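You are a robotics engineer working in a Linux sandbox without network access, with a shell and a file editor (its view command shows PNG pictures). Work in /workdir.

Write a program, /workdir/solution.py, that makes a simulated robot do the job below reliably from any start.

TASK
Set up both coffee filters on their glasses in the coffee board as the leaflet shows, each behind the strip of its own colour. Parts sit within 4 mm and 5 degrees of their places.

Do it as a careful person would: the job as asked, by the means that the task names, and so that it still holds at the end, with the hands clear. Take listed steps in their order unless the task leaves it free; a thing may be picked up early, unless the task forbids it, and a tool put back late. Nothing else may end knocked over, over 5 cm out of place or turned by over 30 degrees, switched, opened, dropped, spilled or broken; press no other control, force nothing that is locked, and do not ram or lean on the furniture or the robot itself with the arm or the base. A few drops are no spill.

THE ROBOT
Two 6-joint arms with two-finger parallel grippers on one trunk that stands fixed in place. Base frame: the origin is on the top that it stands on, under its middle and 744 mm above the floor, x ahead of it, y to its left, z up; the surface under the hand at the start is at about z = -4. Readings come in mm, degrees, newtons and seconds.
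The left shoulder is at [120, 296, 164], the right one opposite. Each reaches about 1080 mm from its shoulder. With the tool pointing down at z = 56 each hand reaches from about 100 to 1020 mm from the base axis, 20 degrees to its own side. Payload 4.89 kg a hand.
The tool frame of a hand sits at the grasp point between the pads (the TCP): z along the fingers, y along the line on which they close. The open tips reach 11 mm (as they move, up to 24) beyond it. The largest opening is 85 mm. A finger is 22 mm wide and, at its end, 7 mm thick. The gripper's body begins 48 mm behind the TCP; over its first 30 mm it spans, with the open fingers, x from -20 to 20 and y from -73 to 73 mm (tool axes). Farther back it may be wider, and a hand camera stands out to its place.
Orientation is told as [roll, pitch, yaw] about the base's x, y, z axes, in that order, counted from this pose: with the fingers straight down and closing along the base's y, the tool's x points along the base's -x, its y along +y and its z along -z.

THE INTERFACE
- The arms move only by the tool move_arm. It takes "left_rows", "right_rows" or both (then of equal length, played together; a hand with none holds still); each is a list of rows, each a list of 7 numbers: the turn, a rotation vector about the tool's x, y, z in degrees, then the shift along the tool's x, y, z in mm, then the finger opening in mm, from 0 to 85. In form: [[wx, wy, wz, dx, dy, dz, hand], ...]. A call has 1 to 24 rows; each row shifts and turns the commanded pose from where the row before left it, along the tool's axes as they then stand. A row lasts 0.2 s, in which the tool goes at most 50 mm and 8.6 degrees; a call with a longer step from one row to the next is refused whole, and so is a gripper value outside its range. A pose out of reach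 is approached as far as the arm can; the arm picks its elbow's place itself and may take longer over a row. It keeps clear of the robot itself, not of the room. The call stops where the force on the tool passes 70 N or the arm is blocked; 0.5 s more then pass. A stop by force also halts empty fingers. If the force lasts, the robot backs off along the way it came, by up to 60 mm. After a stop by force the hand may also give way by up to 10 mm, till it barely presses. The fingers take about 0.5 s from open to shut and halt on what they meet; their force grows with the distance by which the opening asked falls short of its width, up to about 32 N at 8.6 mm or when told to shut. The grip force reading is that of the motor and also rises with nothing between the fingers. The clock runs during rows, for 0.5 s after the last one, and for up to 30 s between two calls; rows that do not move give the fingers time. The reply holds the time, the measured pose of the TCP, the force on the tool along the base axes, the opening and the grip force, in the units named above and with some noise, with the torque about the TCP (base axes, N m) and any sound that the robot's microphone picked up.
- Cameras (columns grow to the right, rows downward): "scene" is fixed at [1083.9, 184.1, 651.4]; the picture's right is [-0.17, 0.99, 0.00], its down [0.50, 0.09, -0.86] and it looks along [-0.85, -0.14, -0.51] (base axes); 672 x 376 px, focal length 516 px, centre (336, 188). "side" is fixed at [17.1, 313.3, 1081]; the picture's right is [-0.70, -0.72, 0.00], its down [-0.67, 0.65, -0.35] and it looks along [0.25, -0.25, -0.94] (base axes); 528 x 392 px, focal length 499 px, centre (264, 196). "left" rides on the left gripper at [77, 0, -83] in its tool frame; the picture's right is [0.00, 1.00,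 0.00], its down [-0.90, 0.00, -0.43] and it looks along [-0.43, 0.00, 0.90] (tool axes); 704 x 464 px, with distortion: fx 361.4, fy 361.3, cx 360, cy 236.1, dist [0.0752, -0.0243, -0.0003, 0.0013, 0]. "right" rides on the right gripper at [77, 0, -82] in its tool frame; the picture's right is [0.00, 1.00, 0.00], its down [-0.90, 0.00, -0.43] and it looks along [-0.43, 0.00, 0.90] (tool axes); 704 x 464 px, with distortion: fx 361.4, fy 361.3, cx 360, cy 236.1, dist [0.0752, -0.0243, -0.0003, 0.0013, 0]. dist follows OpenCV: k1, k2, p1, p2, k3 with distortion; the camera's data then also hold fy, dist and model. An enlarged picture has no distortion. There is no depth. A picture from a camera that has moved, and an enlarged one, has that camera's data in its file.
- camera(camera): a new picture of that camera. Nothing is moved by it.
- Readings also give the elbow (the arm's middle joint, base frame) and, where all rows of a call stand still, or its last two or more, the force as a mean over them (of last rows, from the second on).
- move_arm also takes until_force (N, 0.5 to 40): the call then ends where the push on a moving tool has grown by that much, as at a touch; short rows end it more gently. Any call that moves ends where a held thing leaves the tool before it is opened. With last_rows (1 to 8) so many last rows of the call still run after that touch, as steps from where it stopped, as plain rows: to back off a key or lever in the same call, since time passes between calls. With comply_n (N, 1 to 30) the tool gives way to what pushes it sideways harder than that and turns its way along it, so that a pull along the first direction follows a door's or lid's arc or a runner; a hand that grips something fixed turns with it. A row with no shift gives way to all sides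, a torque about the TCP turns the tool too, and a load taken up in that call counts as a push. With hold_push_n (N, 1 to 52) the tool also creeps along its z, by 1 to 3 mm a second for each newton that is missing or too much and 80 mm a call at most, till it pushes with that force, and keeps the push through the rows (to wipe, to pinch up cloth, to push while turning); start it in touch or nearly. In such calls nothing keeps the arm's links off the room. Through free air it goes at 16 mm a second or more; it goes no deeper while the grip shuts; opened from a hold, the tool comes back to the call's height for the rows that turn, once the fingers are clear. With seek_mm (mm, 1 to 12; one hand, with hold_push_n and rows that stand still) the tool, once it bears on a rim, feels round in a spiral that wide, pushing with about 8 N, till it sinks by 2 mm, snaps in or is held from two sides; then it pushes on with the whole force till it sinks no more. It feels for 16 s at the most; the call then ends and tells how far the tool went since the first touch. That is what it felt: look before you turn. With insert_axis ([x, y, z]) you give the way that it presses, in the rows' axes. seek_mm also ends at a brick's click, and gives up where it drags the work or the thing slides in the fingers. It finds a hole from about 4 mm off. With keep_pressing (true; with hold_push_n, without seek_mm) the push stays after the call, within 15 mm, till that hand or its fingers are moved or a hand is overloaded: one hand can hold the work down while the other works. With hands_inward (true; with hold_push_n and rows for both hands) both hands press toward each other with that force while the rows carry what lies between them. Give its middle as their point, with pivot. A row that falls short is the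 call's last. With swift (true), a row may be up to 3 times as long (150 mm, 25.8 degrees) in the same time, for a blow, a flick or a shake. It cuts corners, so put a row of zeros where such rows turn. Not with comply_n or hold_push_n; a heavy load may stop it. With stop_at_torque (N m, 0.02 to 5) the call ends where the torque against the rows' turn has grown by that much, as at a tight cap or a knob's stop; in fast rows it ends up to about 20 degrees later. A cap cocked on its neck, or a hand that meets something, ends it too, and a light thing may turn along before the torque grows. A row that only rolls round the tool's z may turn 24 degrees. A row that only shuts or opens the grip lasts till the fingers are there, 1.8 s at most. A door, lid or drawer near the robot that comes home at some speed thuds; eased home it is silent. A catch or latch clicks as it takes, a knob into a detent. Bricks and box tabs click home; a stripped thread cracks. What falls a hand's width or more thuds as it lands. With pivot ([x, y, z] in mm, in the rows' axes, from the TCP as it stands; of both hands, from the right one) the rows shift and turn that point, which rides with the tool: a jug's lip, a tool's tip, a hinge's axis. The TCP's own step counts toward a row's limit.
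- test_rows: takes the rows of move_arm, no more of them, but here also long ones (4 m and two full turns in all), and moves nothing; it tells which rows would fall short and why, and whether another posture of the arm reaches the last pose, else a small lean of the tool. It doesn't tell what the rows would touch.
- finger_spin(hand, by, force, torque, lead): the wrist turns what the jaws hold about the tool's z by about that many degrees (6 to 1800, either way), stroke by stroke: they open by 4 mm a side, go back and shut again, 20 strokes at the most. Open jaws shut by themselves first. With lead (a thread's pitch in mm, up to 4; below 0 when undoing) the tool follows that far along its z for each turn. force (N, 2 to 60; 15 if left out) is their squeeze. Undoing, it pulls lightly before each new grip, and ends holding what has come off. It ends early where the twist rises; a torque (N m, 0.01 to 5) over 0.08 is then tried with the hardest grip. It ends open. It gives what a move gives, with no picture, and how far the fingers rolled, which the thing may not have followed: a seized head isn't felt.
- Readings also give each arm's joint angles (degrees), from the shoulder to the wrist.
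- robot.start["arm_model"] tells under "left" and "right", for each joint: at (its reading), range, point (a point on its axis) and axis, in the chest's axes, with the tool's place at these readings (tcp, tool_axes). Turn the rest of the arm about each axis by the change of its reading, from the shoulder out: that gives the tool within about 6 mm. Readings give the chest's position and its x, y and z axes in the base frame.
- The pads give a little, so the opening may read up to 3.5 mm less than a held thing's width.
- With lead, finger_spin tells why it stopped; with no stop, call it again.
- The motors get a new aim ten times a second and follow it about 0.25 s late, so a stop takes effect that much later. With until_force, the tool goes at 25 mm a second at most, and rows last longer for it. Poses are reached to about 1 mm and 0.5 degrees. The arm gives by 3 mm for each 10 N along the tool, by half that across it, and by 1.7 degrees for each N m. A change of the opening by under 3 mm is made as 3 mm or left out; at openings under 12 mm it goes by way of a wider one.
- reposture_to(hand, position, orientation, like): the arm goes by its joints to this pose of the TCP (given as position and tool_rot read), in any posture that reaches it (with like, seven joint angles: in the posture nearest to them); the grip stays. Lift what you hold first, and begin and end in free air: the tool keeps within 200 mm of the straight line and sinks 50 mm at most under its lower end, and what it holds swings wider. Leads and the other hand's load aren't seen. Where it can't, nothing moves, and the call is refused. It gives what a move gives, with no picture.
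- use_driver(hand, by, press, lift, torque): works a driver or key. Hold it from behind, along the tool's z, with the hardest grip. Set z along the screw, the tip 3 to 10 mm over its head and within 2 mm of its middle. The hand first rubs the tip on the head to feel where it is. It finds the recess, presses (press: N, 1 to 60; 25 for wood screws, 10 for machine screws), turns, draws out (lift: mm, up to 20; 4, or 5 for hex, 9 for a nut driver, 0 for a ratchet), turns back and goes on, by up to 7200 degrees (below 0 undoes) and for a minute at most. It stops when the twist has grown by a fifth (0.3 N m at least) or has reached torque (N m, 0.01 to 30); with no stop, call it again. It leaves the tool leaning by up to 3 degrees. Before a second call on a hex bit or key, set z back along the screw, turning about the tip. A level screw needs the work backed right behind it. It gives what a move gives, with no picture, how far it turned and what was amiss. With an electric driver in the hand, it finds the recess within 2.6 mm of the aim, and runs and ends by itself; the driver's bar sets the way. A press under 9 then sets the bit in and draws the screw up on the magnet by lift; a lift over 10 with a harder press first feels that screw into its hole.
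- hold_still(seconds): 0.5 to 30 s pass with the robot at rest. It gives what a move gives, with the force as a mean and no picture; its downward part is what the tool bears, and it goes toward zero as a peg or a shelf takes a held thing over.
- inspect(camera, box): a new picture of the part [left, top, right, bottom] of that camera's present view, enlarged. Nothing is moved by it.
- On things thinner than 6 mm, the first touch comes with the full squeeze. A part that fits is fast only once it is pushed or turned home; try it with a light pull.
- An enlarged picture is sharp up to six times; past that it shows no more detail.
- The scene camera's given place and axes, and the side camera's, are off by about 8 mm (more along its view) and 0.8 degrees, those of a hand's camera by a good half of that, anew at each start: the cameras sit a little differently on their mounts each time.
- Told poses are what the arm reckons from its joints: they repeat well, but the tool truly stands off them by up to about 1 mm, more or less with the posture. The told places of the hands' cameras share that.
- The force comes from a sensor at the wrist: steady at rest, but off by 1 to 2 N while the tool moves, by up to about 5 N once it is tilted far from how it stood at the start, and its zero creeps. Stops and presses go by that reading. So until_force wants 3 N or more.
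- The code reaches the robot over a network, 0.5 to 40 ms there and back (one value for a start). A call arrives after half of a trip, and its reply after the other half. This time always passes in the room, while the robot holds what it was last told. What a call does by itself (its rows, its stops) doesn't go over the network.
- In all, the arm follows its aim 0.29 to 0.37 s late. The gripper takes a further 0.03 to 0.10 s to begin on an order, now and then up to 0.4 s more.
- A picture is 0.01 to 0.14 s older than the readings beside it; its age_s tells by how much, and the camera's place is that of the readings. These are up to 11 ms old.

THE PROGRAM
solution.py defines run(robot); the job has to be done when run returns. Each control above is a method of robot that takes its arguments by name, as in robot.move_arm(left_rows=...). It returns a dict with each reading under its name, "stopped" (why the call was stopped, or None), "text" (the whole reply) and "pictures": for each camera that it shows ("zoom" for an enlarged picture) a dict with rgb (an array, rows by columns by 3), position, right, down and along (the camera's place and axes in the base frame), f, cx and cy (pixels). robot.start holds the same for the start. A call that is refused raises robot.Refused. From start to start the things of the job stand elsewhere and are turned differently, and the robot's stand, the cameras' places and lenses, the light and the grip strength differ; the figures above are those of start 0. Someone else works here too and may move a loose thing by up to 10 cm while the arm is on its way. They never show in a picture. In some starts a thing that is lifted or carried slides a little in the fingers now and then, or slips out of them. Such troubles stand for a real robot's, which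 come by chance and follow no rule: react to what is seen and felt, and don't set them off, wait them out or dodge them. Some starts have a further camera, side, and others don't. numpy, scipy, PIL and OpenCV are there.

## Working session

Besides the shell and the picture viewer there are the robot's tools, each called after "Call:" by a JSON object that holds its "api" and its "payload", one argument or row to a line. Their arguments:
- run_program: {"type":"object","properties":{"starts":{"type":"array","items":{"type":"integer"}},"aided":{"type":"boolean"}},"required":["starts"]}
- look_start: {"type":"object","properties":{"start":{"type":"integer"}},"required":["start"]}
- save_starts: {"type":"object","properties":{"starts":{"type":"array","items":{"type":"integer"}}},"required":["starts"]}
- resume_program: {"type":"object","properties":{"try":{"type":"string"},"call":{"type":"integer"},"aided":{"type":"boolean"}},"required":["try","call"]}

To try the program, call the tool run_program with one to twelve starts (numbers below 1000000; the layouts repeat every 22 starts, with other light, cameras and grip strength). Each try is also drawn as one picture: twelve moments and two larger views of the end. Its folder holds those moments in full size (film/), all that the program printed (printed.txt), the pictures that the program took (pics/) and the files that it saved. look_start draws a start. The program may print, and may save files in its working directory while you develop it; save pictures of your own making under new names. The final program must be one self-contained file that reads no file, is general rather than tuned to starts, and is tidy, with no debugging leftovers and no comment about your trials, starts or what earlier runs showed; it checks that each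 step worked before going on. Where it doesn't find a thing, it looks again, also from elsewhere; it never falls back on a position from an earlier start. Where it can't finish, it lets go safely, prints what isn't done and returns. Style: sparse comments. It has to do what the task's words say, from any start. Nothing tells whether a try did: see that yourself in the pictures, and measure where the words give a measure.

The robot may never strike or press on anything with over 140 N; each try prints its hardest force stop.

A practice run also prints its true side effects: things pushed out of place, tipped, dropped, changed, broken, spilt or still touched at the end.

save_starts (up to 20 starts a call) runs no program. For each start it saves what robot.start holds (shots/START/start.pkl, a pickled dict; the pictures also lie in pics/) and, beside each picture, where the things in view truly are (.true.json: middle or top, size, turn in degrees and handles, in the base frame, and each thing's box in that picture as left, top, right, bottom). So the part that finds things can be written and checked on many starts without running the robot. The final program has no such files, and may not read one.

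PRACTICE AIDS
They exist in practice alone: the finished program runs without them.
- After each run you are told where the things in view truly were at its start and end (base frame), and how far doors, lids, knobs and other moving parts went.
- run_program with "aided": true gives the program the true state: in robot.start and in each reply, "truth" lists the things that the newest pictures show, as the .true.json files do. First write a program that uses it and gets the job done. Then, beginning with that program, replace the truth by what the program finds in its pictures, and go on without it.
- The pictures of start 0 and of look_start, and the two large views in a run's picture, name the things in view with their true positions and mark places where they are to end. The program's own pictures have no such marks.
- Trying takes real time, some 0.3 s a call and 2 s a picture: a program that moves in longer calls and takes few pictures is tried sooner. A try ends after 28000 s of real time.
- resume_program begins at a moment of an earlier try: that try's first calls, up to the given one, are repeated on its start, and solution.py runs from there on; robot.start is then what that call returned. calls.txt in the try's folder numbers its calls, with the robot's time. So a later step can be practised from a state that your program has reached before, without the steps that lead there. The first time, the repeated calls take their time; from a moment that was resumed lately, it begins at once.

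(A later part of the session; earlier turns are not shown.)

Call:
{"api": "run_program", "payload": {
  "starts": [400,401,402,403,404,405,406,407,408,409]
}}

```text
start 400: the program ran to its end; ended at 456 s after 353 calls; force stops 0; side effects: none; picture: runs/025_start400/film.png
truly, at the start (base frame, mm): coffee glass middle [364.0, 183.0, 37.0], turned -118.0 degrees; silver filter plate middle [187.0, -279.0, 10.0], turned 150.0 degrees; silver filter chamber middle [407.0, -50.0, 27.0], turned -172.0 degrees; silver filter press middle [97.0, -78.0, 15.0], turned -36.0 degrees; silver filter lid middle [222.0, 396.0, 13.0], turned 36.0 degrees; coffee glass middle [443.0, -162.0, 37.0], turned 99.0 degrees; gold filter plate middle [25.0, 240.0, 10.0], turned 16.0 degrees; gold filter chamber middle [421.0, -312.0, 27.0], turned -2.0 degrees; gold filter press middle [89.0, 145.0, 15.0], turned 4.0 degrees; gold filter lid middle [382.0, -428.0, 13.0], turned 32.0 degrees; coffee filter leaflet middle [573.0, 98.0, 132.0], turned -85.0 degrees; coffee board middle [254.0, -3.0, 10.0], turned -84.0 degrees
truly, at the end (base frame, mm): coffee glass middle [248.0, 62.0, 49.0], turned -148.0 degrees; silver filter plate middle [247.0, 62.0, 88.0], turned 19.0 degrees; silver filter chamber middle [248.0, 62.0, 117.0], turned 107.0 degrees; silver filter press middle [248.0, 63.0, 123.0], turned -57.0 degrees; silver filter lid middle [248.0, 63.0, 152.0], turned 37.0 degrees; coffee glass middle [260.0, -67.0, 49.0], turned 99.0 degrees; gold filter plate middle [261.0, -67.0, 88.0], turned 46.0 degrees; gold filter chamber middle [260.0, -67.0, 117.0], turned -71.0 degrees; gold filter lid middle [260.0, -67.0, 152.0], turned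 91.0 degrees; coffee board middle [254.0, -3.0, 10.0], turned -84.0 degrees; coffee filter leaflet middle [573.0, 98.0, 132.0], turned -85.0 degrees
The lid of the silver filter: it is not between the fingers.
The lid of the silver filter: it has turned in the fingers.

start 401: the program ran to its end; ended at 426 s after 335 calls; force stops 0; side effects: none; picture: runs/025_start401/film.png
truly, at the start (base frame, mm): coffee glass middle [340.0, 76.0, 31.0], turned -133.0 degrees; silver filter plate middle [97.0, -253.0, 4.0], turned 135.0 degrees; silver filter chamber middle [103.0, 212.0, 21.0], turned -175.0 degrees; silver filter press middle [1.0, -122.0, 9.0], turned -157.0 degrees; silver filter lid middle [440.0, 347.0, 7.0], turned -40.0 degrees; coffee glass middle [260.0, -184.0, 31.0], turned -98.0 degrees; gold filter plate middle [194.0, 425.0, 4.0], turned -48.0 degrees; gold filter chamber middle [355.0, -123.0, 21.0], turned 108.0 degrees; gold filter press middle [413.0, 219.0, 9.0], turned -142.0 degrees; gold filter lid middle [231.0, -413.0, 7.0], turned -130.0 degrees; coffee filter leaflet middle [551.0, -74.0, 126.0], turned -94.0 degrees; coffee board middle [201.0, -5.0, 4.0], turned -94.0 degrees
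truly, at the end (base frame, mm): coffee glass middle [204.0, 61.0, 43.0], turned -113.0 degrees; silver filter plate middle [206.0, 61.0, 82.0], turned 94.0 degrees; silver filter chamber middle [207.0, 62.0, 111.0], turned 155.0 degrees; silver filter press middle [207.0, 61.0, 117.0], turned -78.0 degrees; silver filter lid middle [206.0, 62.0, 146.0], turned -40.0 degrees; coffee glass middle [196.0, -69.0, 43.0], turned -59.0 degrees; gold filter plate middle [195.0, -69.0, 82.0], turned -49.0 degrees; gold filter chamber middle [196.0, -70.0, 111.0], turned 28.0 degrees; gold filter lid middle [195.0, -70.0, 146.0], turned 160.0 degrees; coffee board middle [201.0, -5.0, 4.0], turned -94.0 degrees; coffee filter leaflet middle [551.0, -74.0, 126.0], turned -94.0 degrees
The plate of the gold filter: it has turned in the fingers.

start 402: the program ran to its end; ended at 474 s after 355 calls; force stops 0; side effects: none; picture: runs/025_start402/film.png
truly, at the start (base frame, mm): coffee glass middle [338.0, 118.0, 32.0], turned 32.0 degrees; silver filter plate middle [165.0, -520.0, 5.0], turned 31.0 degrees; silver filter chamber middle [466.0, 145.0, 22.0], turned 174.0 degrees; silver filter press middle [170.0, -338.0, 10.0], turned -176.0 degrees; silver filter lid middle [273.0, 287.0, 8.0], turned -156.0 degrees; coffee glass middle [286.0, -319.0, 32.0], turned 119.0 degrees; gold filter plate middle [149.0, 120.0, 5.0], turned 10.0 degrees; gold filter chamber middle [418.0, -328.0, 22.0], turned -115.0 degrees; gold filter press middle [453.0, 300.0, 10.0], turned -83.0 degrees; gold filter lid middle [294.0, -501.0, 8.0], turned -144.0 degrees; coffee filter leaflet middle [595.0, -176.0, 127.0], turned -92.0 degrees; coffee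 board middle [270.0, -109.0, 5.0], turned -91.0 degrees
truly, at the end (base frame, mm): coffee glass middle [271.0, -43.0, 44.0], turned 52.0 degrees; silver filter plate middle [271.0, -42.0, 83.0], turned -29.0 degrees; silver filter chamber middle [271.0, -43.0, 112.0], turned -136.0 degrees; silver filter press middle [272.0, -42.0, 118.0], turned -177.0 degrees; silver filter lid middle [271.0, -43.0, 147.0], turned -168.0 degrees; coffee glass middle [269.0, -173.0, 44.0], turned 59.0 degrees; gold filter plate middle [269.0, -174.0, 83.0], turned -30.0 degrees; gold filter chamber middle [269.0, -173.0, 112.0], turned -116.0 degrees; gold filter press middle [270.0, -173.0, 118.0], turned -53.0 degrees; gold filter lid middle [268.0, -174.0, 147.0], turned 156.0 degrees; coffee board middle [270.0, -109.0, 5.0], turned -91.0 degrees; coffee filter leaflet middle [595.0, -176.0, 127.0], turned -92.0 degrees
The lid of the silver filter: the fingers did not close on it.
The lid of the silver filter: it is not where it was.

start 403: the program ran to its end; ended at 491 s after 365 calls; force stops 0; side effects: none; picture: runs/025_start403/film.png
truly, at the start (base frame, mm): coffee glass middle [294.0, 152.0, 29.0], turned -115.0 degrees; silver filter plate middle [186.0, -297.0, 2.0], turned -11.0 degrees; silver filter chamber middle [457.0, 238.0, 19.0], turned 126.0 degrees; silver filter press middle [129.0, -81.0, 7.0], turned -13.0 degrees; silver filter lid middle [99.0, 26.0, 5.0], turned 161.0 degrees; coffee glass middle [317.0, -235.0, 29.0], turned -105.0 degrees; gold filter plate middle [298.0, 308.0, 2.0], turned 155.0 degrees; gold filter chamber middle [318.0, -500.0, 19.0], turned -94.0 degrees; gold filter press middle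 [174.0, 213.0, 7.0], turned 26.0 degrees; gold filter lid middle [158.0, -203.0, 5.0], turned -90.0 degrees; coffee filter leaflet middle [531.0, -79.0, 124.0], turned -79.0 degrees; coffee board middle [277.0, -41.0, 2.0], turned -93.0 degrees
truly, at the end (base frame, mm): coffee glass middle [281.0, 23.0, 41.0], turned -75.0 degrees; silver filter plate middle [281.0, 24.0, 80.0], turned -10.0 degrees; silver filter chamber middle [281.0, 23.0, 109.0], turned -165.0 degrees; silver filter press middle [281.0, 24.0, 115.0], turned -32.0 degrees; silver filter lid middle [281.0, 23.0, 144.0], turned -116.0 degrees; coffee glass middle [274.0, -107.0, 41.0], turned -116.0 degrees; gold filter plate middle [274.0, -107.0, 80.0], turned 111.0 degrees; gold filter chamber middle [274.0, -107.0, 109.0], turned 147.0 degrees; gold filter press middle [275.0, -107.0, 115.0], turned 146.0 degrees; gold filter lid middle [274.0, -106.0, 144.0], turned -131.0 degrees; coffee board middle [277.0, -41.0, 2.0], turned -93.0 degrees; coffee filter leaflet middle [531.0, -79.0, 124.0], turned -79.0 degrees
The glass of the silver filter: it is not where it was.
The chamber of the silver filter: it slipped out of the fingers.

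start 404: the program ran to its end; ended at 482 s after 365 calls; force stops 0; side effects: none; picture: runs/025_start404/film.png
truly, at the start (base frame, mm): coffee glass middle [363.0, 110.0, 37.0], turned -91.0 degrees; silver filter plate middle [333.0, -403.0, 10.0], turned -19.0 degrees; silver filter chamber middle [192.0, 414.0, 27.0], turned 38.0 degrees; silver filter press middle [156.0, -140.0, 15.0], turned 17.0 degrees; silver filter lid middle [420.0, 272.0, 13.0], turned 39.0 degrees; coffee glass middle [366.0, -278.0, 37.0], turned -94.0 degrees; gold filter plate middle [231.0, 134.0, 10.0], turned -117.0 degrees; gold filter chamber middle [424.0, -97.0, 27.0], turned -179.0 degrees; gold filter press middle [462.0, -3.0, 15.0], turned 111.0 degrees; gold filter lid middle [189.0, -290.0, 13.0], turned 61.0 degrees; coffee filter leaflet middle [634.0, 49.0, 132.0], turned -89.0 degrees
truly, at the end (base frame, mm): coffee glass middle [293.0, -18.0, 49.0], turned -42.0 degrees; silver filter plate middle [293.0, -18.0, 88.0], turned 25.0 degrees; silver filter chamber middle [293.0, -17.0, 117.0], turned 18.0 degrees; silver filter press middle [294.0, -18.0, 123.0], turned 67.0 degrees; silver filter lid middle [293.0, -18.0, 152.0], turned 49.0 degrees; coffee glass middle [295.0, -148.0, 49.0], turned -94.0 degrees; gold filter plate middle [296.0, -147.0, 88.0], turned -147.0 degrees; gold filter chamber middle [296.0, -146.0, 117.0], turned 131.0 degrees; gold filter press middle [296.0, -145.0, 123.0], turned 81.0 degrees; gold filter lid middle [297.0, -146.0, 152.0], turned 90.0 degrees; coffee board middle [295.0, -83.0, 10.0], turned -89.0 degrees; coffee filter leaflet middle [634.0, 49.0, 132.0], turned -89.0 degrees
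The plate of the silver filter: it slipped out of the fingers.

start 405: the program ran to its end; ended at 776 s after 484 calls; force stops 0; side effects: none; picture: runs/025_start405/film.png
truly, at the start (base frame, mm): coffee glass middle [241.0, 176.0, 37.0], turned -139.0 degrees; silver filter plate middle [-106.0, -249.0, 10.0], turned -151.0 degrees; silver filter chamber middle [277.0, 420.0, 27.0], turned -50.0 degrees; silver filter press middle [67.0, -266.0, 15.0], turned 175.0 degrees; silver filter lid middle [373.0, 318.0, 13.0], turned 168.0 degrees; coffee glass middle [270.0, -254.0, 37.0], turned 173.0 degrees; gold filter plate middle [334.0, 12.0, 10.0], turned -28.0 degrees; gold filter chamber middle [182.0, -321.0, 27.0], turned -177.0 degrees; gold filter press middle [90.0, 283.0, 15.0], turned 96.0 degrees; gold filter lid middle [186.0, -221.0, 13.0], turned 151.0 degrees; coffee filter leaflet middle [535.0, -116.0, 132.0], turned -103.0 degrees; coffee board middle [187.0, -33.0, 10.0], turned -102.0 degrees
truly, at the end (base frame, mm): coffee glass middle [200.0, 31.0, 49.0], turned -79.0 degrees; silver filter plate middle [201.0, 31.0, 88.0], turned -51.0 degrees; silver filter chamber middle [200.0, 31.0, 117.0], turned -71.0 degrees; silver filter press middle [200.0, 31.0, 123.0], turned 145.0 degrees; silver filter lid middle [357.0, 173.0, 15.0], turned -123.0 degrees; coffee glass middle [173.0, -95.0, 49.0], turned 94.0 degrees; gold filter plate middle [172.0, -96.0, 88.0], turned -118.0 degrees; gold filter chamber middle [173.0, -95.0, 117.0], turned -168.0 degrees; gold filter press middle [172.0, -96.0, 123.0], turned 77.0 degrees; gold filter lid middle [186.0, -221.0, 13.0], turned 151.0 degrees
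The press of the silver filter: it slipped out of the fingers.
The lid of the silver filter: it slipped out of the fingers.
Stopped: the lid of the silver filter is nowhere to be seen. Not in place: the lid of the silver filter, the lid of the gold filter.

start 406: the program ran to its end; ended at 466 s after 331 calls; force stops 0; side effects: none; picture: runs/025_start406/film.png
truly, at the start (base frame, mm): coffee glass middle [308.0, 6.0, 29.0], turned -106.0 degrees; silver filter plate middle [251.0, -385.0, 2.0], turned 10.0 degrees; silver filter chamber middle [418.0, 178.0, 19.0], turned -86.0 degrees; silver filter press middle [-52.0, -275.0, 7.0], turned 6.0 degrees; silver filter lid middle [246.0, 333.0, 5.0], turned -31.0 degrees; coffee glass middle [279.0, -249.0, 29.0], turned -87.0 degrees; gold filter plate middle [236.0, 227.0, 2.0], turned 165.0 degrees; gold filter chamber middle [263.0, -142.0, 19.0], turned 72.0 degrees; gold filter press middle [309.0, 108.0, 7.0], turned -3.0 degrees; gold filter lid middle [127.0, -232.0, 5.0], turned 123.0 degrees; coffee filter leaflet middle [520.0, -83.0, 124.0], turned -103.0 degrees; coffee board middle [168.0, -42.0, 2.0], turned -102.0 degrees
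truly, at the end (base frame, mm): coffee glass middle [180.0, 21.0, 41.0], turned -156.0 degrees; silver filter plate middle [181.0, 21.0, 80.0], turned -34.0 degrees; silver filter chamber middle [181.0, 21.0, 109.0], turned -56.0 degrees; silver filter press middle [181.0, 21.0, 115.0], turned -25.0 degrees; silver filter lid middle [180.0, 21.0, 144.0], turned -41.0 degrees; coffee glass middle [155.0, -107.0, 41.0], turned -107.0 degrees; gold filter plate middle [155.0, -107.0, 80.0], turned 135.0 degrees; gold filter chamber middle [155.0, -107.0, 109.0], turned 17.0 degrees; gold filter press middle [155.0, -106.0, 115.0], turned 48.0 degrees; gold filter lid middle [155.0, -106.0, 144.0], turned 113.0 degrees; coffee board middle [168.0, -42.0, 2.0], turned -102.0 degrees; coffee filter leaflet middle [520.0, -83.0, 124.0], turned -103.0 degrees

start 407: the program ran to its end; ended at 474 s after 346 calls; force stops 0; side effects: none; picture: runs/025_start407/film.png
truly, at the start (base frame, mm): coffee glass middle [171.0, -257.0, 29.0], turned 15.0 degrees; silver filter plate middle [323.0, 258.0, 2.0], turned -147.0 degrees; silver filter chamber middle [405.0, -206.0, 19.0], turned 96.0 degrees; silver filter press middle [194.0, 383.0, 7.0], turned -103.0 degrees; silver filter lid middle [413.0, -398.0, 5.0], turned -77.0 degrees; coffee glass middle [2.0, 105.0, 29.0], turned 76.0 degrees; gold filter plate middle [27.0, -103.0, 2.0], turned 85.0 degrees; gold filter chamber middle [166.0, 169.0, 19.0], turned 153.0 degrees; gold filter press middle [200.0, -345.0, 7.0], turned -143.0 degrees; gold filter lid middle [356.0, 61.0, 5.0], turned 120.0 degrees; coffee board middle [176.0, -66.0, 2.0], turned 95.0 degrees
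truly, at the end (base frame, mm): coffee glass middle [181.0, -131.0, 41.0], turned 24.0 degrees; silver filter plate middle [181.0, -130.0, 80.0], turned 152.0 degrees; silver filter chamber middle [181.0, -130.0, 109.0], turned 6.0 degrees; silver filter press middle [181.0, -130.0, 115.0], turned -144.0 degrees; silver filter lid middle [182.0, -130.0, 144.0], turned -166.0 degrees; coffee glass middle [170.0, -1.0, 41.0], turned 26.0 degrees; gold filter plate middle [171.0, 0.0, 80.0], turned 66.0 degrees; gold filter chamber middle [170.0, -1.0, 109.0], turned -157.0 degrees; gold filter press middle [170.0, 0.0, 115.0], turned -105.0 degrees; gold filter lid middle [170.0, -1.0, 144.0], turned 150.0 degrees; coffee board middle [176.0, -66.0, 2.0], turned 95.0 degrees; coffee filter leaflet middle [-169.0, -94.0, 124.0], turned 95.0 degrees
The plate of the silver filter: it is not where it was.

start 408: the program ran to its end; ended at 437 s after 331 calls; force stops 0; side effects: none; picture: runs/025_start408/film.png
truly, at the start (base frame, mm): coffee glass middle [230.0, 358.0, 32.0], turned -97.0 degrees; silver filter plate middle [264.0, -199.0, 5.0], turned 40.0 degrees; silver filter chamber middle [324.0, 337.0, 22.0], turned -91.0 degrees; silver filter press middle [88.0, -22.0, 10.0], turned -74.0 degrees; silver filter lid middle [390.0, 242.0, 8.0], turned 117.0 degrees; coffee glass middle [459.0, -32.0, 32.0], turned -111.0 degrees; gold filter plate middle [34.0, 218.0, 5.0], turned -115.0 degrees; gold filter chamber middle [479.0, -164.0, 22.0], turned 63.0 degrees; gold filter press middle [256.0, 511.0, 10.0], turned -67.0 degrees; gold filter lid middle [354.0, -314.0, 8.0], turned -155.0 degrees; coffee filter leaflet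 middle [582.0, 222.0, 127.0], turned -78.0 degrees; coffee board middle [255.0, 111.0, 5.0], turned -80.0 degrees
truly, at the end (base frame, mm): coffee glass middle [244.0, 175.0, 44.0], turned -67.0 degrees; silver filter plate middle [243.0, 175.0, 83.0], turned -30.0 degrees; silver filter chamber middle [244.0, 175.0, 112.0], turned -11.0 degrees; silver filter lid middle [244.0, 175.0, 147.0], turned 147.0 degrees; coffee glass middle [266.0, 47.0, 44.0], turned -161.0 degrees; gold filter plate middle [266.0, 48.0, 83.0], turned -166.0 degrees; gold filter chamber middle [266.0, 49.0, 112.0], turned 30.0 degrees; gold filter press middle [267.0, 48.0, 118.0], turned -47.0 degrees; gold filter lid middle [267.0, 49.0, 147.0], turned 155.0 degrees; coffee board middle [255.0, 111.0, 5.0], turned -80.0 degrees; coffee filter leaflet middle [582.0, 222.0, 127.0], turned -78.0 degrees
The glass of the silver filter: it is not where it was.

start 409: the program ran to its end; ended at 405 s after 324 calls; force stops 0; side effects: none; picture: runs/025_start409/film.png
truly, at the start (base frame, mm): coffee glass middle [369.0, 350.0, 30.0], turned -89.0 degrees; silver filter plate middle [417.0, 61.0, 3.0], turned -64.0 degrees; silver filter chamber middle [227.0, 328.0, 20.0], turned 116.0 degrees; silver filter press middle [389.0, 191.0, 8.0], turned 72.0 degrees; silver filter lid middle [462.0, 297.0, 6.0], turned -78.0 degrees; coffee glass middle [286.0, -85.0, 30.0], turned -72.0 degrees; gold filter plate middle [258.0, 456.0, 3.0], turned 59.0 degrees; gold filter chamber middle [405.0, -165.0, 20.0], turned -101.0 degrees; gold filter press middle [181.0, 623.0, 8.0], turned 28.0 degrees; gold filter lid middle [314.0, -240.0, 6.0],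 turned -100.0 degrees; coffee filter leaflet middle [618.0, 243.0, 125.0], turned -90.0 degrees; coffee board middle [271.0, 134.0, 3.0], turned -89.0 degrees
truly, at the end (base frame, mm): coffee glass middle [269.0, 198.0, 42.0], turned -128.0 degrees; silver filter plate middle [269.0, 199.0, 81.0], turned -64.0 degrees; silver filter chamber middle [270.0, 198.0, 110.0], turned 136.0 degrees; silver filter press middle [271.0, 199.0, 116.0], turned 82.0 degrees; silver filter lid middle [269.0, 198.0, 145.0], turned -59.0 degrees; coffee glass middle [273.0, 68.0, 42.0], turned -122.0 degrees; gold filter plate middle [273.0, 68.0, 81.0], turned 169.0 degrees; gold filter chamber middle [273.0, 69.0, 110.0], turned 169.0 degrees; gold filter press middle [273.0, 69.0, 116.0], turned 68.0 degrees; gold filter lid middle [272.0, 69.0, 145.0], turned -110.0 degrees; coffee board middle [271.0, 134.0, 3.0], turned -89.0 degrees; coffee filter leaflet middle [618.0, 243.0, 125.0], turned -90.0 degrees
```

View /workdir/runs/025_start405/film.png

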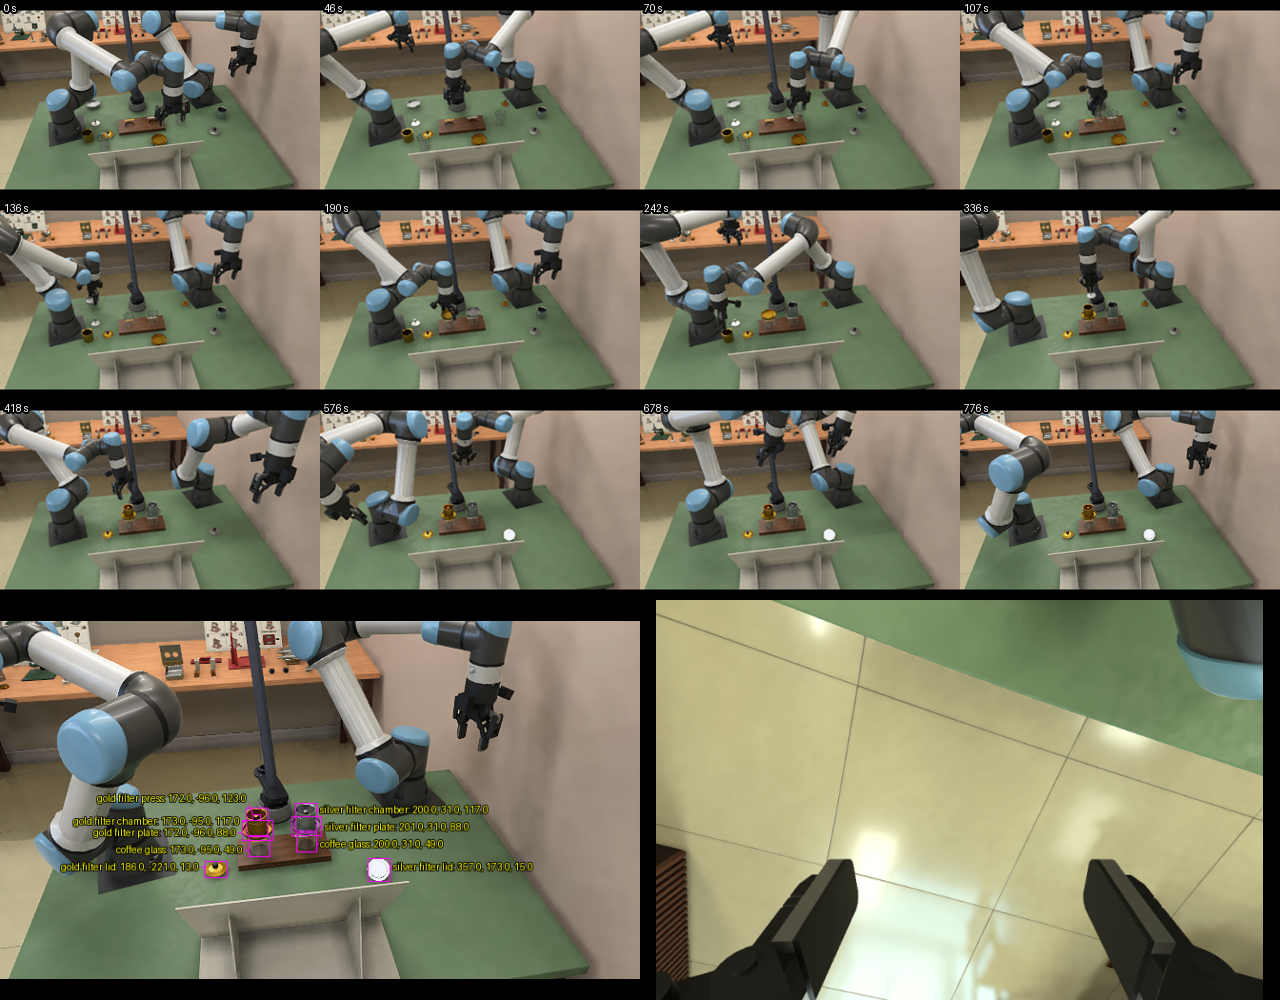

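```bash
cd /workdir && cat src/10_head.py src/20_body.py; ls runs/025_start405; tail -n +330 runs/025_start405/calls.txt | cut -c1-150 | head -70
```

```text
"""Sets up two coffee filters on their glasses in the coffee board.

Lengths are in mm and angles in degrees, in the base frame. A pose of a hand is
(x, y, z, yaw, tilt), with the tilt taken about the line on which the fingers close.
"""
import copy
import itertools
from contextlib import suppress
from dataclasses import dataclass, field
from functools import cached_property

import cv2
import numpy as np
from scipy import ndimage, optimize
from scipy.spatial.transform import Rotation

UP = np.array([0.0, 0.0, 1.0])
SIDES = {"left": 1, "right": -1}

BOARD = np.array([125.0, 55.0, 22.0])  # half length, half width, height
RECESS_X, RECESS_RADIUS = 65.0, 27.0
STRIP_Y, STRIP = -43.0, np.array([28.0, 6.0])
LEAFLET = np.array([210.0, 193.0, 265.0])  # half width, depth of its foot, height
LEAFLET_LEAN = np.radians(30)


@dataclass(frozen=True)
class Kind:
    name: str
    radius: float
    height: float
    width: float  # between the pads
    grip: float  # height of the fingertips over the part's foot
    opening: float  # of the fingers on the way in
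    release: float  # and on the way out
    seat: float  # height of the foot over the table in the finished filter
    entry: float  # how far it sinks into the part below


GLASS = Kind("glass", 29.0, 75.0, 57.2, 48.0, 85.0, 72.0, 12.0, 10.0)
PLATE = Kind("plate", 40.0, 21.0, 79.6, 4.0, 85.0, 85.0, 78.0, 9.0)
CHAMBER = Kind("chamber", 27.5, 55.0, 53.6, 32.0, 80.0, 68.0, 90.0, 9.0)
PRESS = Kind("press", 23.0, 32.0, 11.5, 24.0, 40.0, 14.5, 108.0, 37.0)
LID = Kind("lid", 29.5, 27.0, 16.0, 15.0, 40.0, 30.0, 139.0, 6.0)
KINDS = (GLASS, PLATE, CHAMBER, PRESS, LID)  # in the leaflet's order


@dataclass(eq=False)
class Part:
    kind: Kind
    foot: np.ndarray
    colour: str = ""
    axis: np.ndarray = field(default_factory=UP.copy)
    support: float = 0.0  # the share of its outline that a picture bore out

    @property
    def upright(self):
        return self.axis[2] > 0.99

    @property
    def middle(self):
        return self.foot + self.kind.height / 2 * self.axis


class Trouble(Exception):
    """A step did not work."""


class NoWay(Trouble):
    """An arm cannot get somewhere."""


class Bump(NoWay):
    """An arm has met something in this pose, and has backed off."""

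    def __init__(self, hand, pose):
        super().__init__(f"the {hand} arm met something")
        self.pose = pose


class Impasse(Exception):
    """The job cannot go on."""


def wrap(angle):
    return (angle + 180) % 360 - 180


def length(vectors):
    return np.sqrt(np.sum(np.square(vectors), axis=-1))


def unit(vectors):
    return vectors / np.maximum(length(vectors), 1e-9)[..., None]


def heading(angle):
    angle = np.radians(angle)
    return np.stack([np.cos(angle), np.sin(angle), 0 * angle], -1)


def bearing(vector):
    return np.degrees(np.arctan2(vector[..., 1], vector[..., 0]))


def grid(*axes):
    return np.stack(np.meshgrid(*axes, indexing="ij"), -1).reshape(-1, len(axes)).astype(float)


def spaced(reach, step):
    return np.arange(-round(reach / step), round(reach / step) + 1) * step


def from_frame(frame, points):
    """Points given in an upright frame (x, y, z, yaw), in the base frame."""
    frame, points = np.asarray(frame, float), np.asarray(points, float)
    yaw = frame[..., 3]
    return (frame[..., :3] + points[..., :1] * heading(yaw) + points[..., 1:2] * heading(yaw + 90)
            + points[..., 2:] * UP)


def into_frame(frame, points):
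    return (points - frame[:3]) @ np.stack([heading(frame[3]), heading(frame[3] + 90), UP], -1)


# ---------------------------------------------------------------- the robot's body

UPPER_ARM, FOREARM, WRIST_OFFSET, WRIST_LINK, TOOL_LENGTH = 425.0, 392.0, 134.0, 100.0, 242.0
CAMERA_PLACE = np.array([77.0, 0.0, -83.0])  # in the tool's frame
FOOTPLATE = np.array([100.0, 100.0, 12.0])  # under each arm: half sizes and height
POLE_FOOT = np.array([0.0, 0.0, 62.0, 55.0])  # x, y, top, radius
POLE_BRACKET = np.array([-26.0, 0.0, 86.0, 0.0]), np.array([91.0, 30.0, 22.0])  # frame, half sizes
POLE = [((-8, 0, 100), (-150, 0, 750), 23), ((-140, -50, 885), (-140, 50, 885), 110)]


def shoulder(hand):
    return np.array([60.0, 420.0 * SIDES[hand], 164.0])


def other(hand):
    return "left" if hand == "right" else "right"


def tip_reach(gap):
    """How far the fingertips reach beyond the TCP at an opening."""
    return np.sqrt(57.15 ** 2 - (gap / 2 - 5.7) ** 2) - 32.85


def tool_axes(poses):
    ahead, tilt = heading(poses[..., 3]), np.radians(poses[..., 4:5])
    return np.stack([np.sin(tilt) * UP - np.cos(tilt) * ahead, heading(poses[..., 3] + 90),
                     -np.cos(tilt) * UP - np.sin(tilt) * ahead], -1)


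def solve_arm(hand, poses):
    """The links as capsules (end, end, radius) for many poses, and how far the joints stay from their limits."""
    side, base, axes = SIDES[hand], shoulder(hand), tool_axes(poses)
    along = axes[..., 2]
    wrist = poses[:, :3] - TOOL_LENGTH * along
    reach = length((wrist - base)[:, :2])
    swing = bearing(wrist - base) + side * np.degrees(np.arcsin(WRIST_OFFSET / np.maximum(reach, WRIST_OFFSET)))
    ahead, inward = heading(swing), heading(swing - 90 * side)
    link = side * np.cross(inward, along)
    bend = np.degrees(np.arcsin(np.minimum(length(link), 1)))
    link = unit(link)
    knuckle = wrist - WRIST_LINK * link
    out, rise = np.sum((knuckle - base) * ahead, 1), knuckle[:, 2] - base[2]
    span = np.hypot(out, rise)
    lean = np.arctan2(out, rise) - np.arccos(np.clip(
        (UPPER_ARM ** 2 + span ** 2 - FOREARM ** 2) / (2 * UPPER_ARM * span), -1, 1))
    elbow = base + UPPER_ARM * (ahead * np.sin(lean)[:, None] + UP * np.cos(lean)[:, None])
    roll = np.degrees(np.arctan2(-np.sum(axes[..., 1] * link, 1), -np.sum(axes[..., 0] * link, 1)))
    slack = np.min([3 * (162 - abs(wrap(swing))), 3 * (165 - abs(roll)), 3 * (np.degrees(lean) + 85),
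                    3 * (bend - 25), span - 156, 795 - span, reach - 165], 0)
    links = {"shoulder": (base + 38 * inward, base + 158 * inward, 62),
             "upper arm": (base + 138 * inward, elbow + 138 * inward, 52),
             "elbow": (elbow + 10 * inward, elbow + 150 * inward, 62),
             "forearm": (elbow + 7 * inward, knuckle - 127 * inward, 42),
             "wrist 1": (knuckle - 147 * inward, knuckle - 7 * inward, 42),
             "wrist 2": (knuckle - 20 * link, knuckle + 100 * link, 42),
             "wrist 3": (wrist - 20 * along, wrist + 135 * along, 42)}
    return links, slack


def hand_spheres(gap):
    """Spheres (x, y, z, radius) in the tool's frame that fill the fingers, the gripper and its camera."""
    tip, half = tip_reach(gap), gap / 2
    finger = [(x, half + 4, tip - 3.5, 4) for x in (-7.5, 0, 7.5)]
    finger += [(x, half + 7, tip - back, 7.5) for x in (-4.5, 4.5) for back in (13, 23, 33)]
    finger += [(x, half + y, tip - 49, 11) for x in (-6, 6) for y in (9, 23)]
    finger += [(0, half / 2 + 37, tip / 2 - 62, 16), (0, 50, -80, 17), (0, half / 2 + 8, tip / 2 - 62, 20)]
    body = [(0, 0, -72, 26), (0, 0, -100, 40), (-45, 0, -85, 17), (-45, 0, -102, 17),
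            (56, 0, -108, 12), (84, 0, -95, 23)]
    return np.vstack([finger, np.array(finger) * [1, -1, 1, 1], body])


def fixed_capsules():
    posts = [(shoulder(hand) + low * UP, shoulder(hand) + high * UP, radius)
             for hand in SIDES for low, high, radius in ((-164, -150, 76), (-150, 12, 62))]
    return posts + [(np.array(a, float), np.array(b, float), radius) for a, b, radius in POLE]


def arm_capsules(hand, pose):
    links, _ = solve_arm(hand, pose[None])
    axes = tool_axes(pose)
    gripper = [((0, -50, -55), (0, 50, -55), 28), ((0, -48, -5), (0, 48, -5), 25), ((-45, 0, -92), (84, 0, -95), 24)]
    return ([(a[0], b[0], radius) for a, b, radius in links.values()]
            + [(pose[:3] + axes @ a, pose[:3] + axes @ b, radius) for a, b, radius in gripper])


def robot_hulls(poses, gaps, camera):
    """Point sets whose hulls cover the robot, as a camera may see it."""
    ball = unit(grid(*[(-1, 0, 1)] * 3))
    capsules = fixed_capsules()
    ring = POLE_FOOT[3] * heading(np.arange(0.0, 360, 30))
    hulls = [np.vstack([ring, ring + POLE_FOOT[2] * UP]), POLE_BRACKET[0][:3] + grid(*[(-1, 1)] * 3) * POLE_BRACKET[1]]
    for hand, pose in poses.items():
        capsules += arm_capsules(hand, pose)[:4 if hand == camera else None]
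        hulls.append(shoulder(hand) * [1, 1, 0] + grid((-1, 1), (-1, 1), (0, 1)) * FOOTPLATE)
    if camera in poses:
        tip, half = tip_reach(gaps[camera]), gaps[camera] / 2
        for box in (grid((-14, 14), (half - 2, half + 17), (tip - 42, tip + 3)),
                    grid((-22, 22), (half - 2, half + 38), (tip - 60, tip - 36)),
                    grid((-22, 22), (0, 75), (-75, -42))):
            hulls += [poses[camera][:3] + (box * [1, y, 1]) @ tool_axes(poses[camera]).T for y in (-1, 1)]
    return hulls + [np.vstack([a + radius * ball, b + radius * ball]) for a, b, radius in capsules]
calls.txt
film
film.png
pics
printed.txt
solution.py
330 480.3 s camera
331 482.0 s test_rows
332 485.7 s move_arm
333 489.2 s move_arm
334 492.8 s move_arm
335 492.8 s camera
336 494.2 s test_rows
337 498.3 s move_arm
338 498.4 s test_rows
339 502.1 s move_arm
340 502.1 s camera
341 503.4 s test_rows
342 507.2 s move_arm
343 507.2 s camera
344 508.5 s test_rows
345 513.2 s move_arm
346 513.3 s test_rows
347 516.8 s move_arm
348 516.8 s camera
349 518.2 s test_rows
350 523.3 s move_arm
351 525.8 s move_arm
352 525.9 s test_rows
353 530.0 s move_arm
354 530.0 s camera
355 531.1 s test_rows
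356 534.6 s move_arm
357 538.1 s move_arm
358 538.2 s camera
359 539.1 s test_rows
360 542.6 s move_arm
361 546.1 s move_arm
362 546.2 s camera
363 547.4 s test_rows
364 552.1 s move_arm
365 552.1 s camera
366 553.0 s test_rows
367 555.8 s move_arm
368 555.8 s test_rows
369 560.1 s move_arm
370 560.2 s camera
371 561.3 s test_rows
372 566.6 s move_arm
373 566.7 s camera
374 567.6 s test_rows
375 570.9 s move_arm
376 570.9 s camera
377 571.8 s test_rows
378 576.1 s move_arm
379 576.2 s camera
380 577.1 s test_rows
381 580.9 s move_arm
382 580.9 s camera
383 582.5 s test_rows
384 586.6 s move_arm
385 586.6 s camera
386 588.1 s test_rows
387 592.5 s move_arm
388 592.5 s camera
389 593.7 s test_rows
390 597.6 s move_arm
391 601.5 s move_arm
392 601.8 s test_rows
393 606.7 s move_arm
394 606.7 s camera
395 607.7 s test_rows
396 613.1 s move_arm
397 617.2 s move_arm
398 617.2 s camera
399 618.5 s test_rows
```

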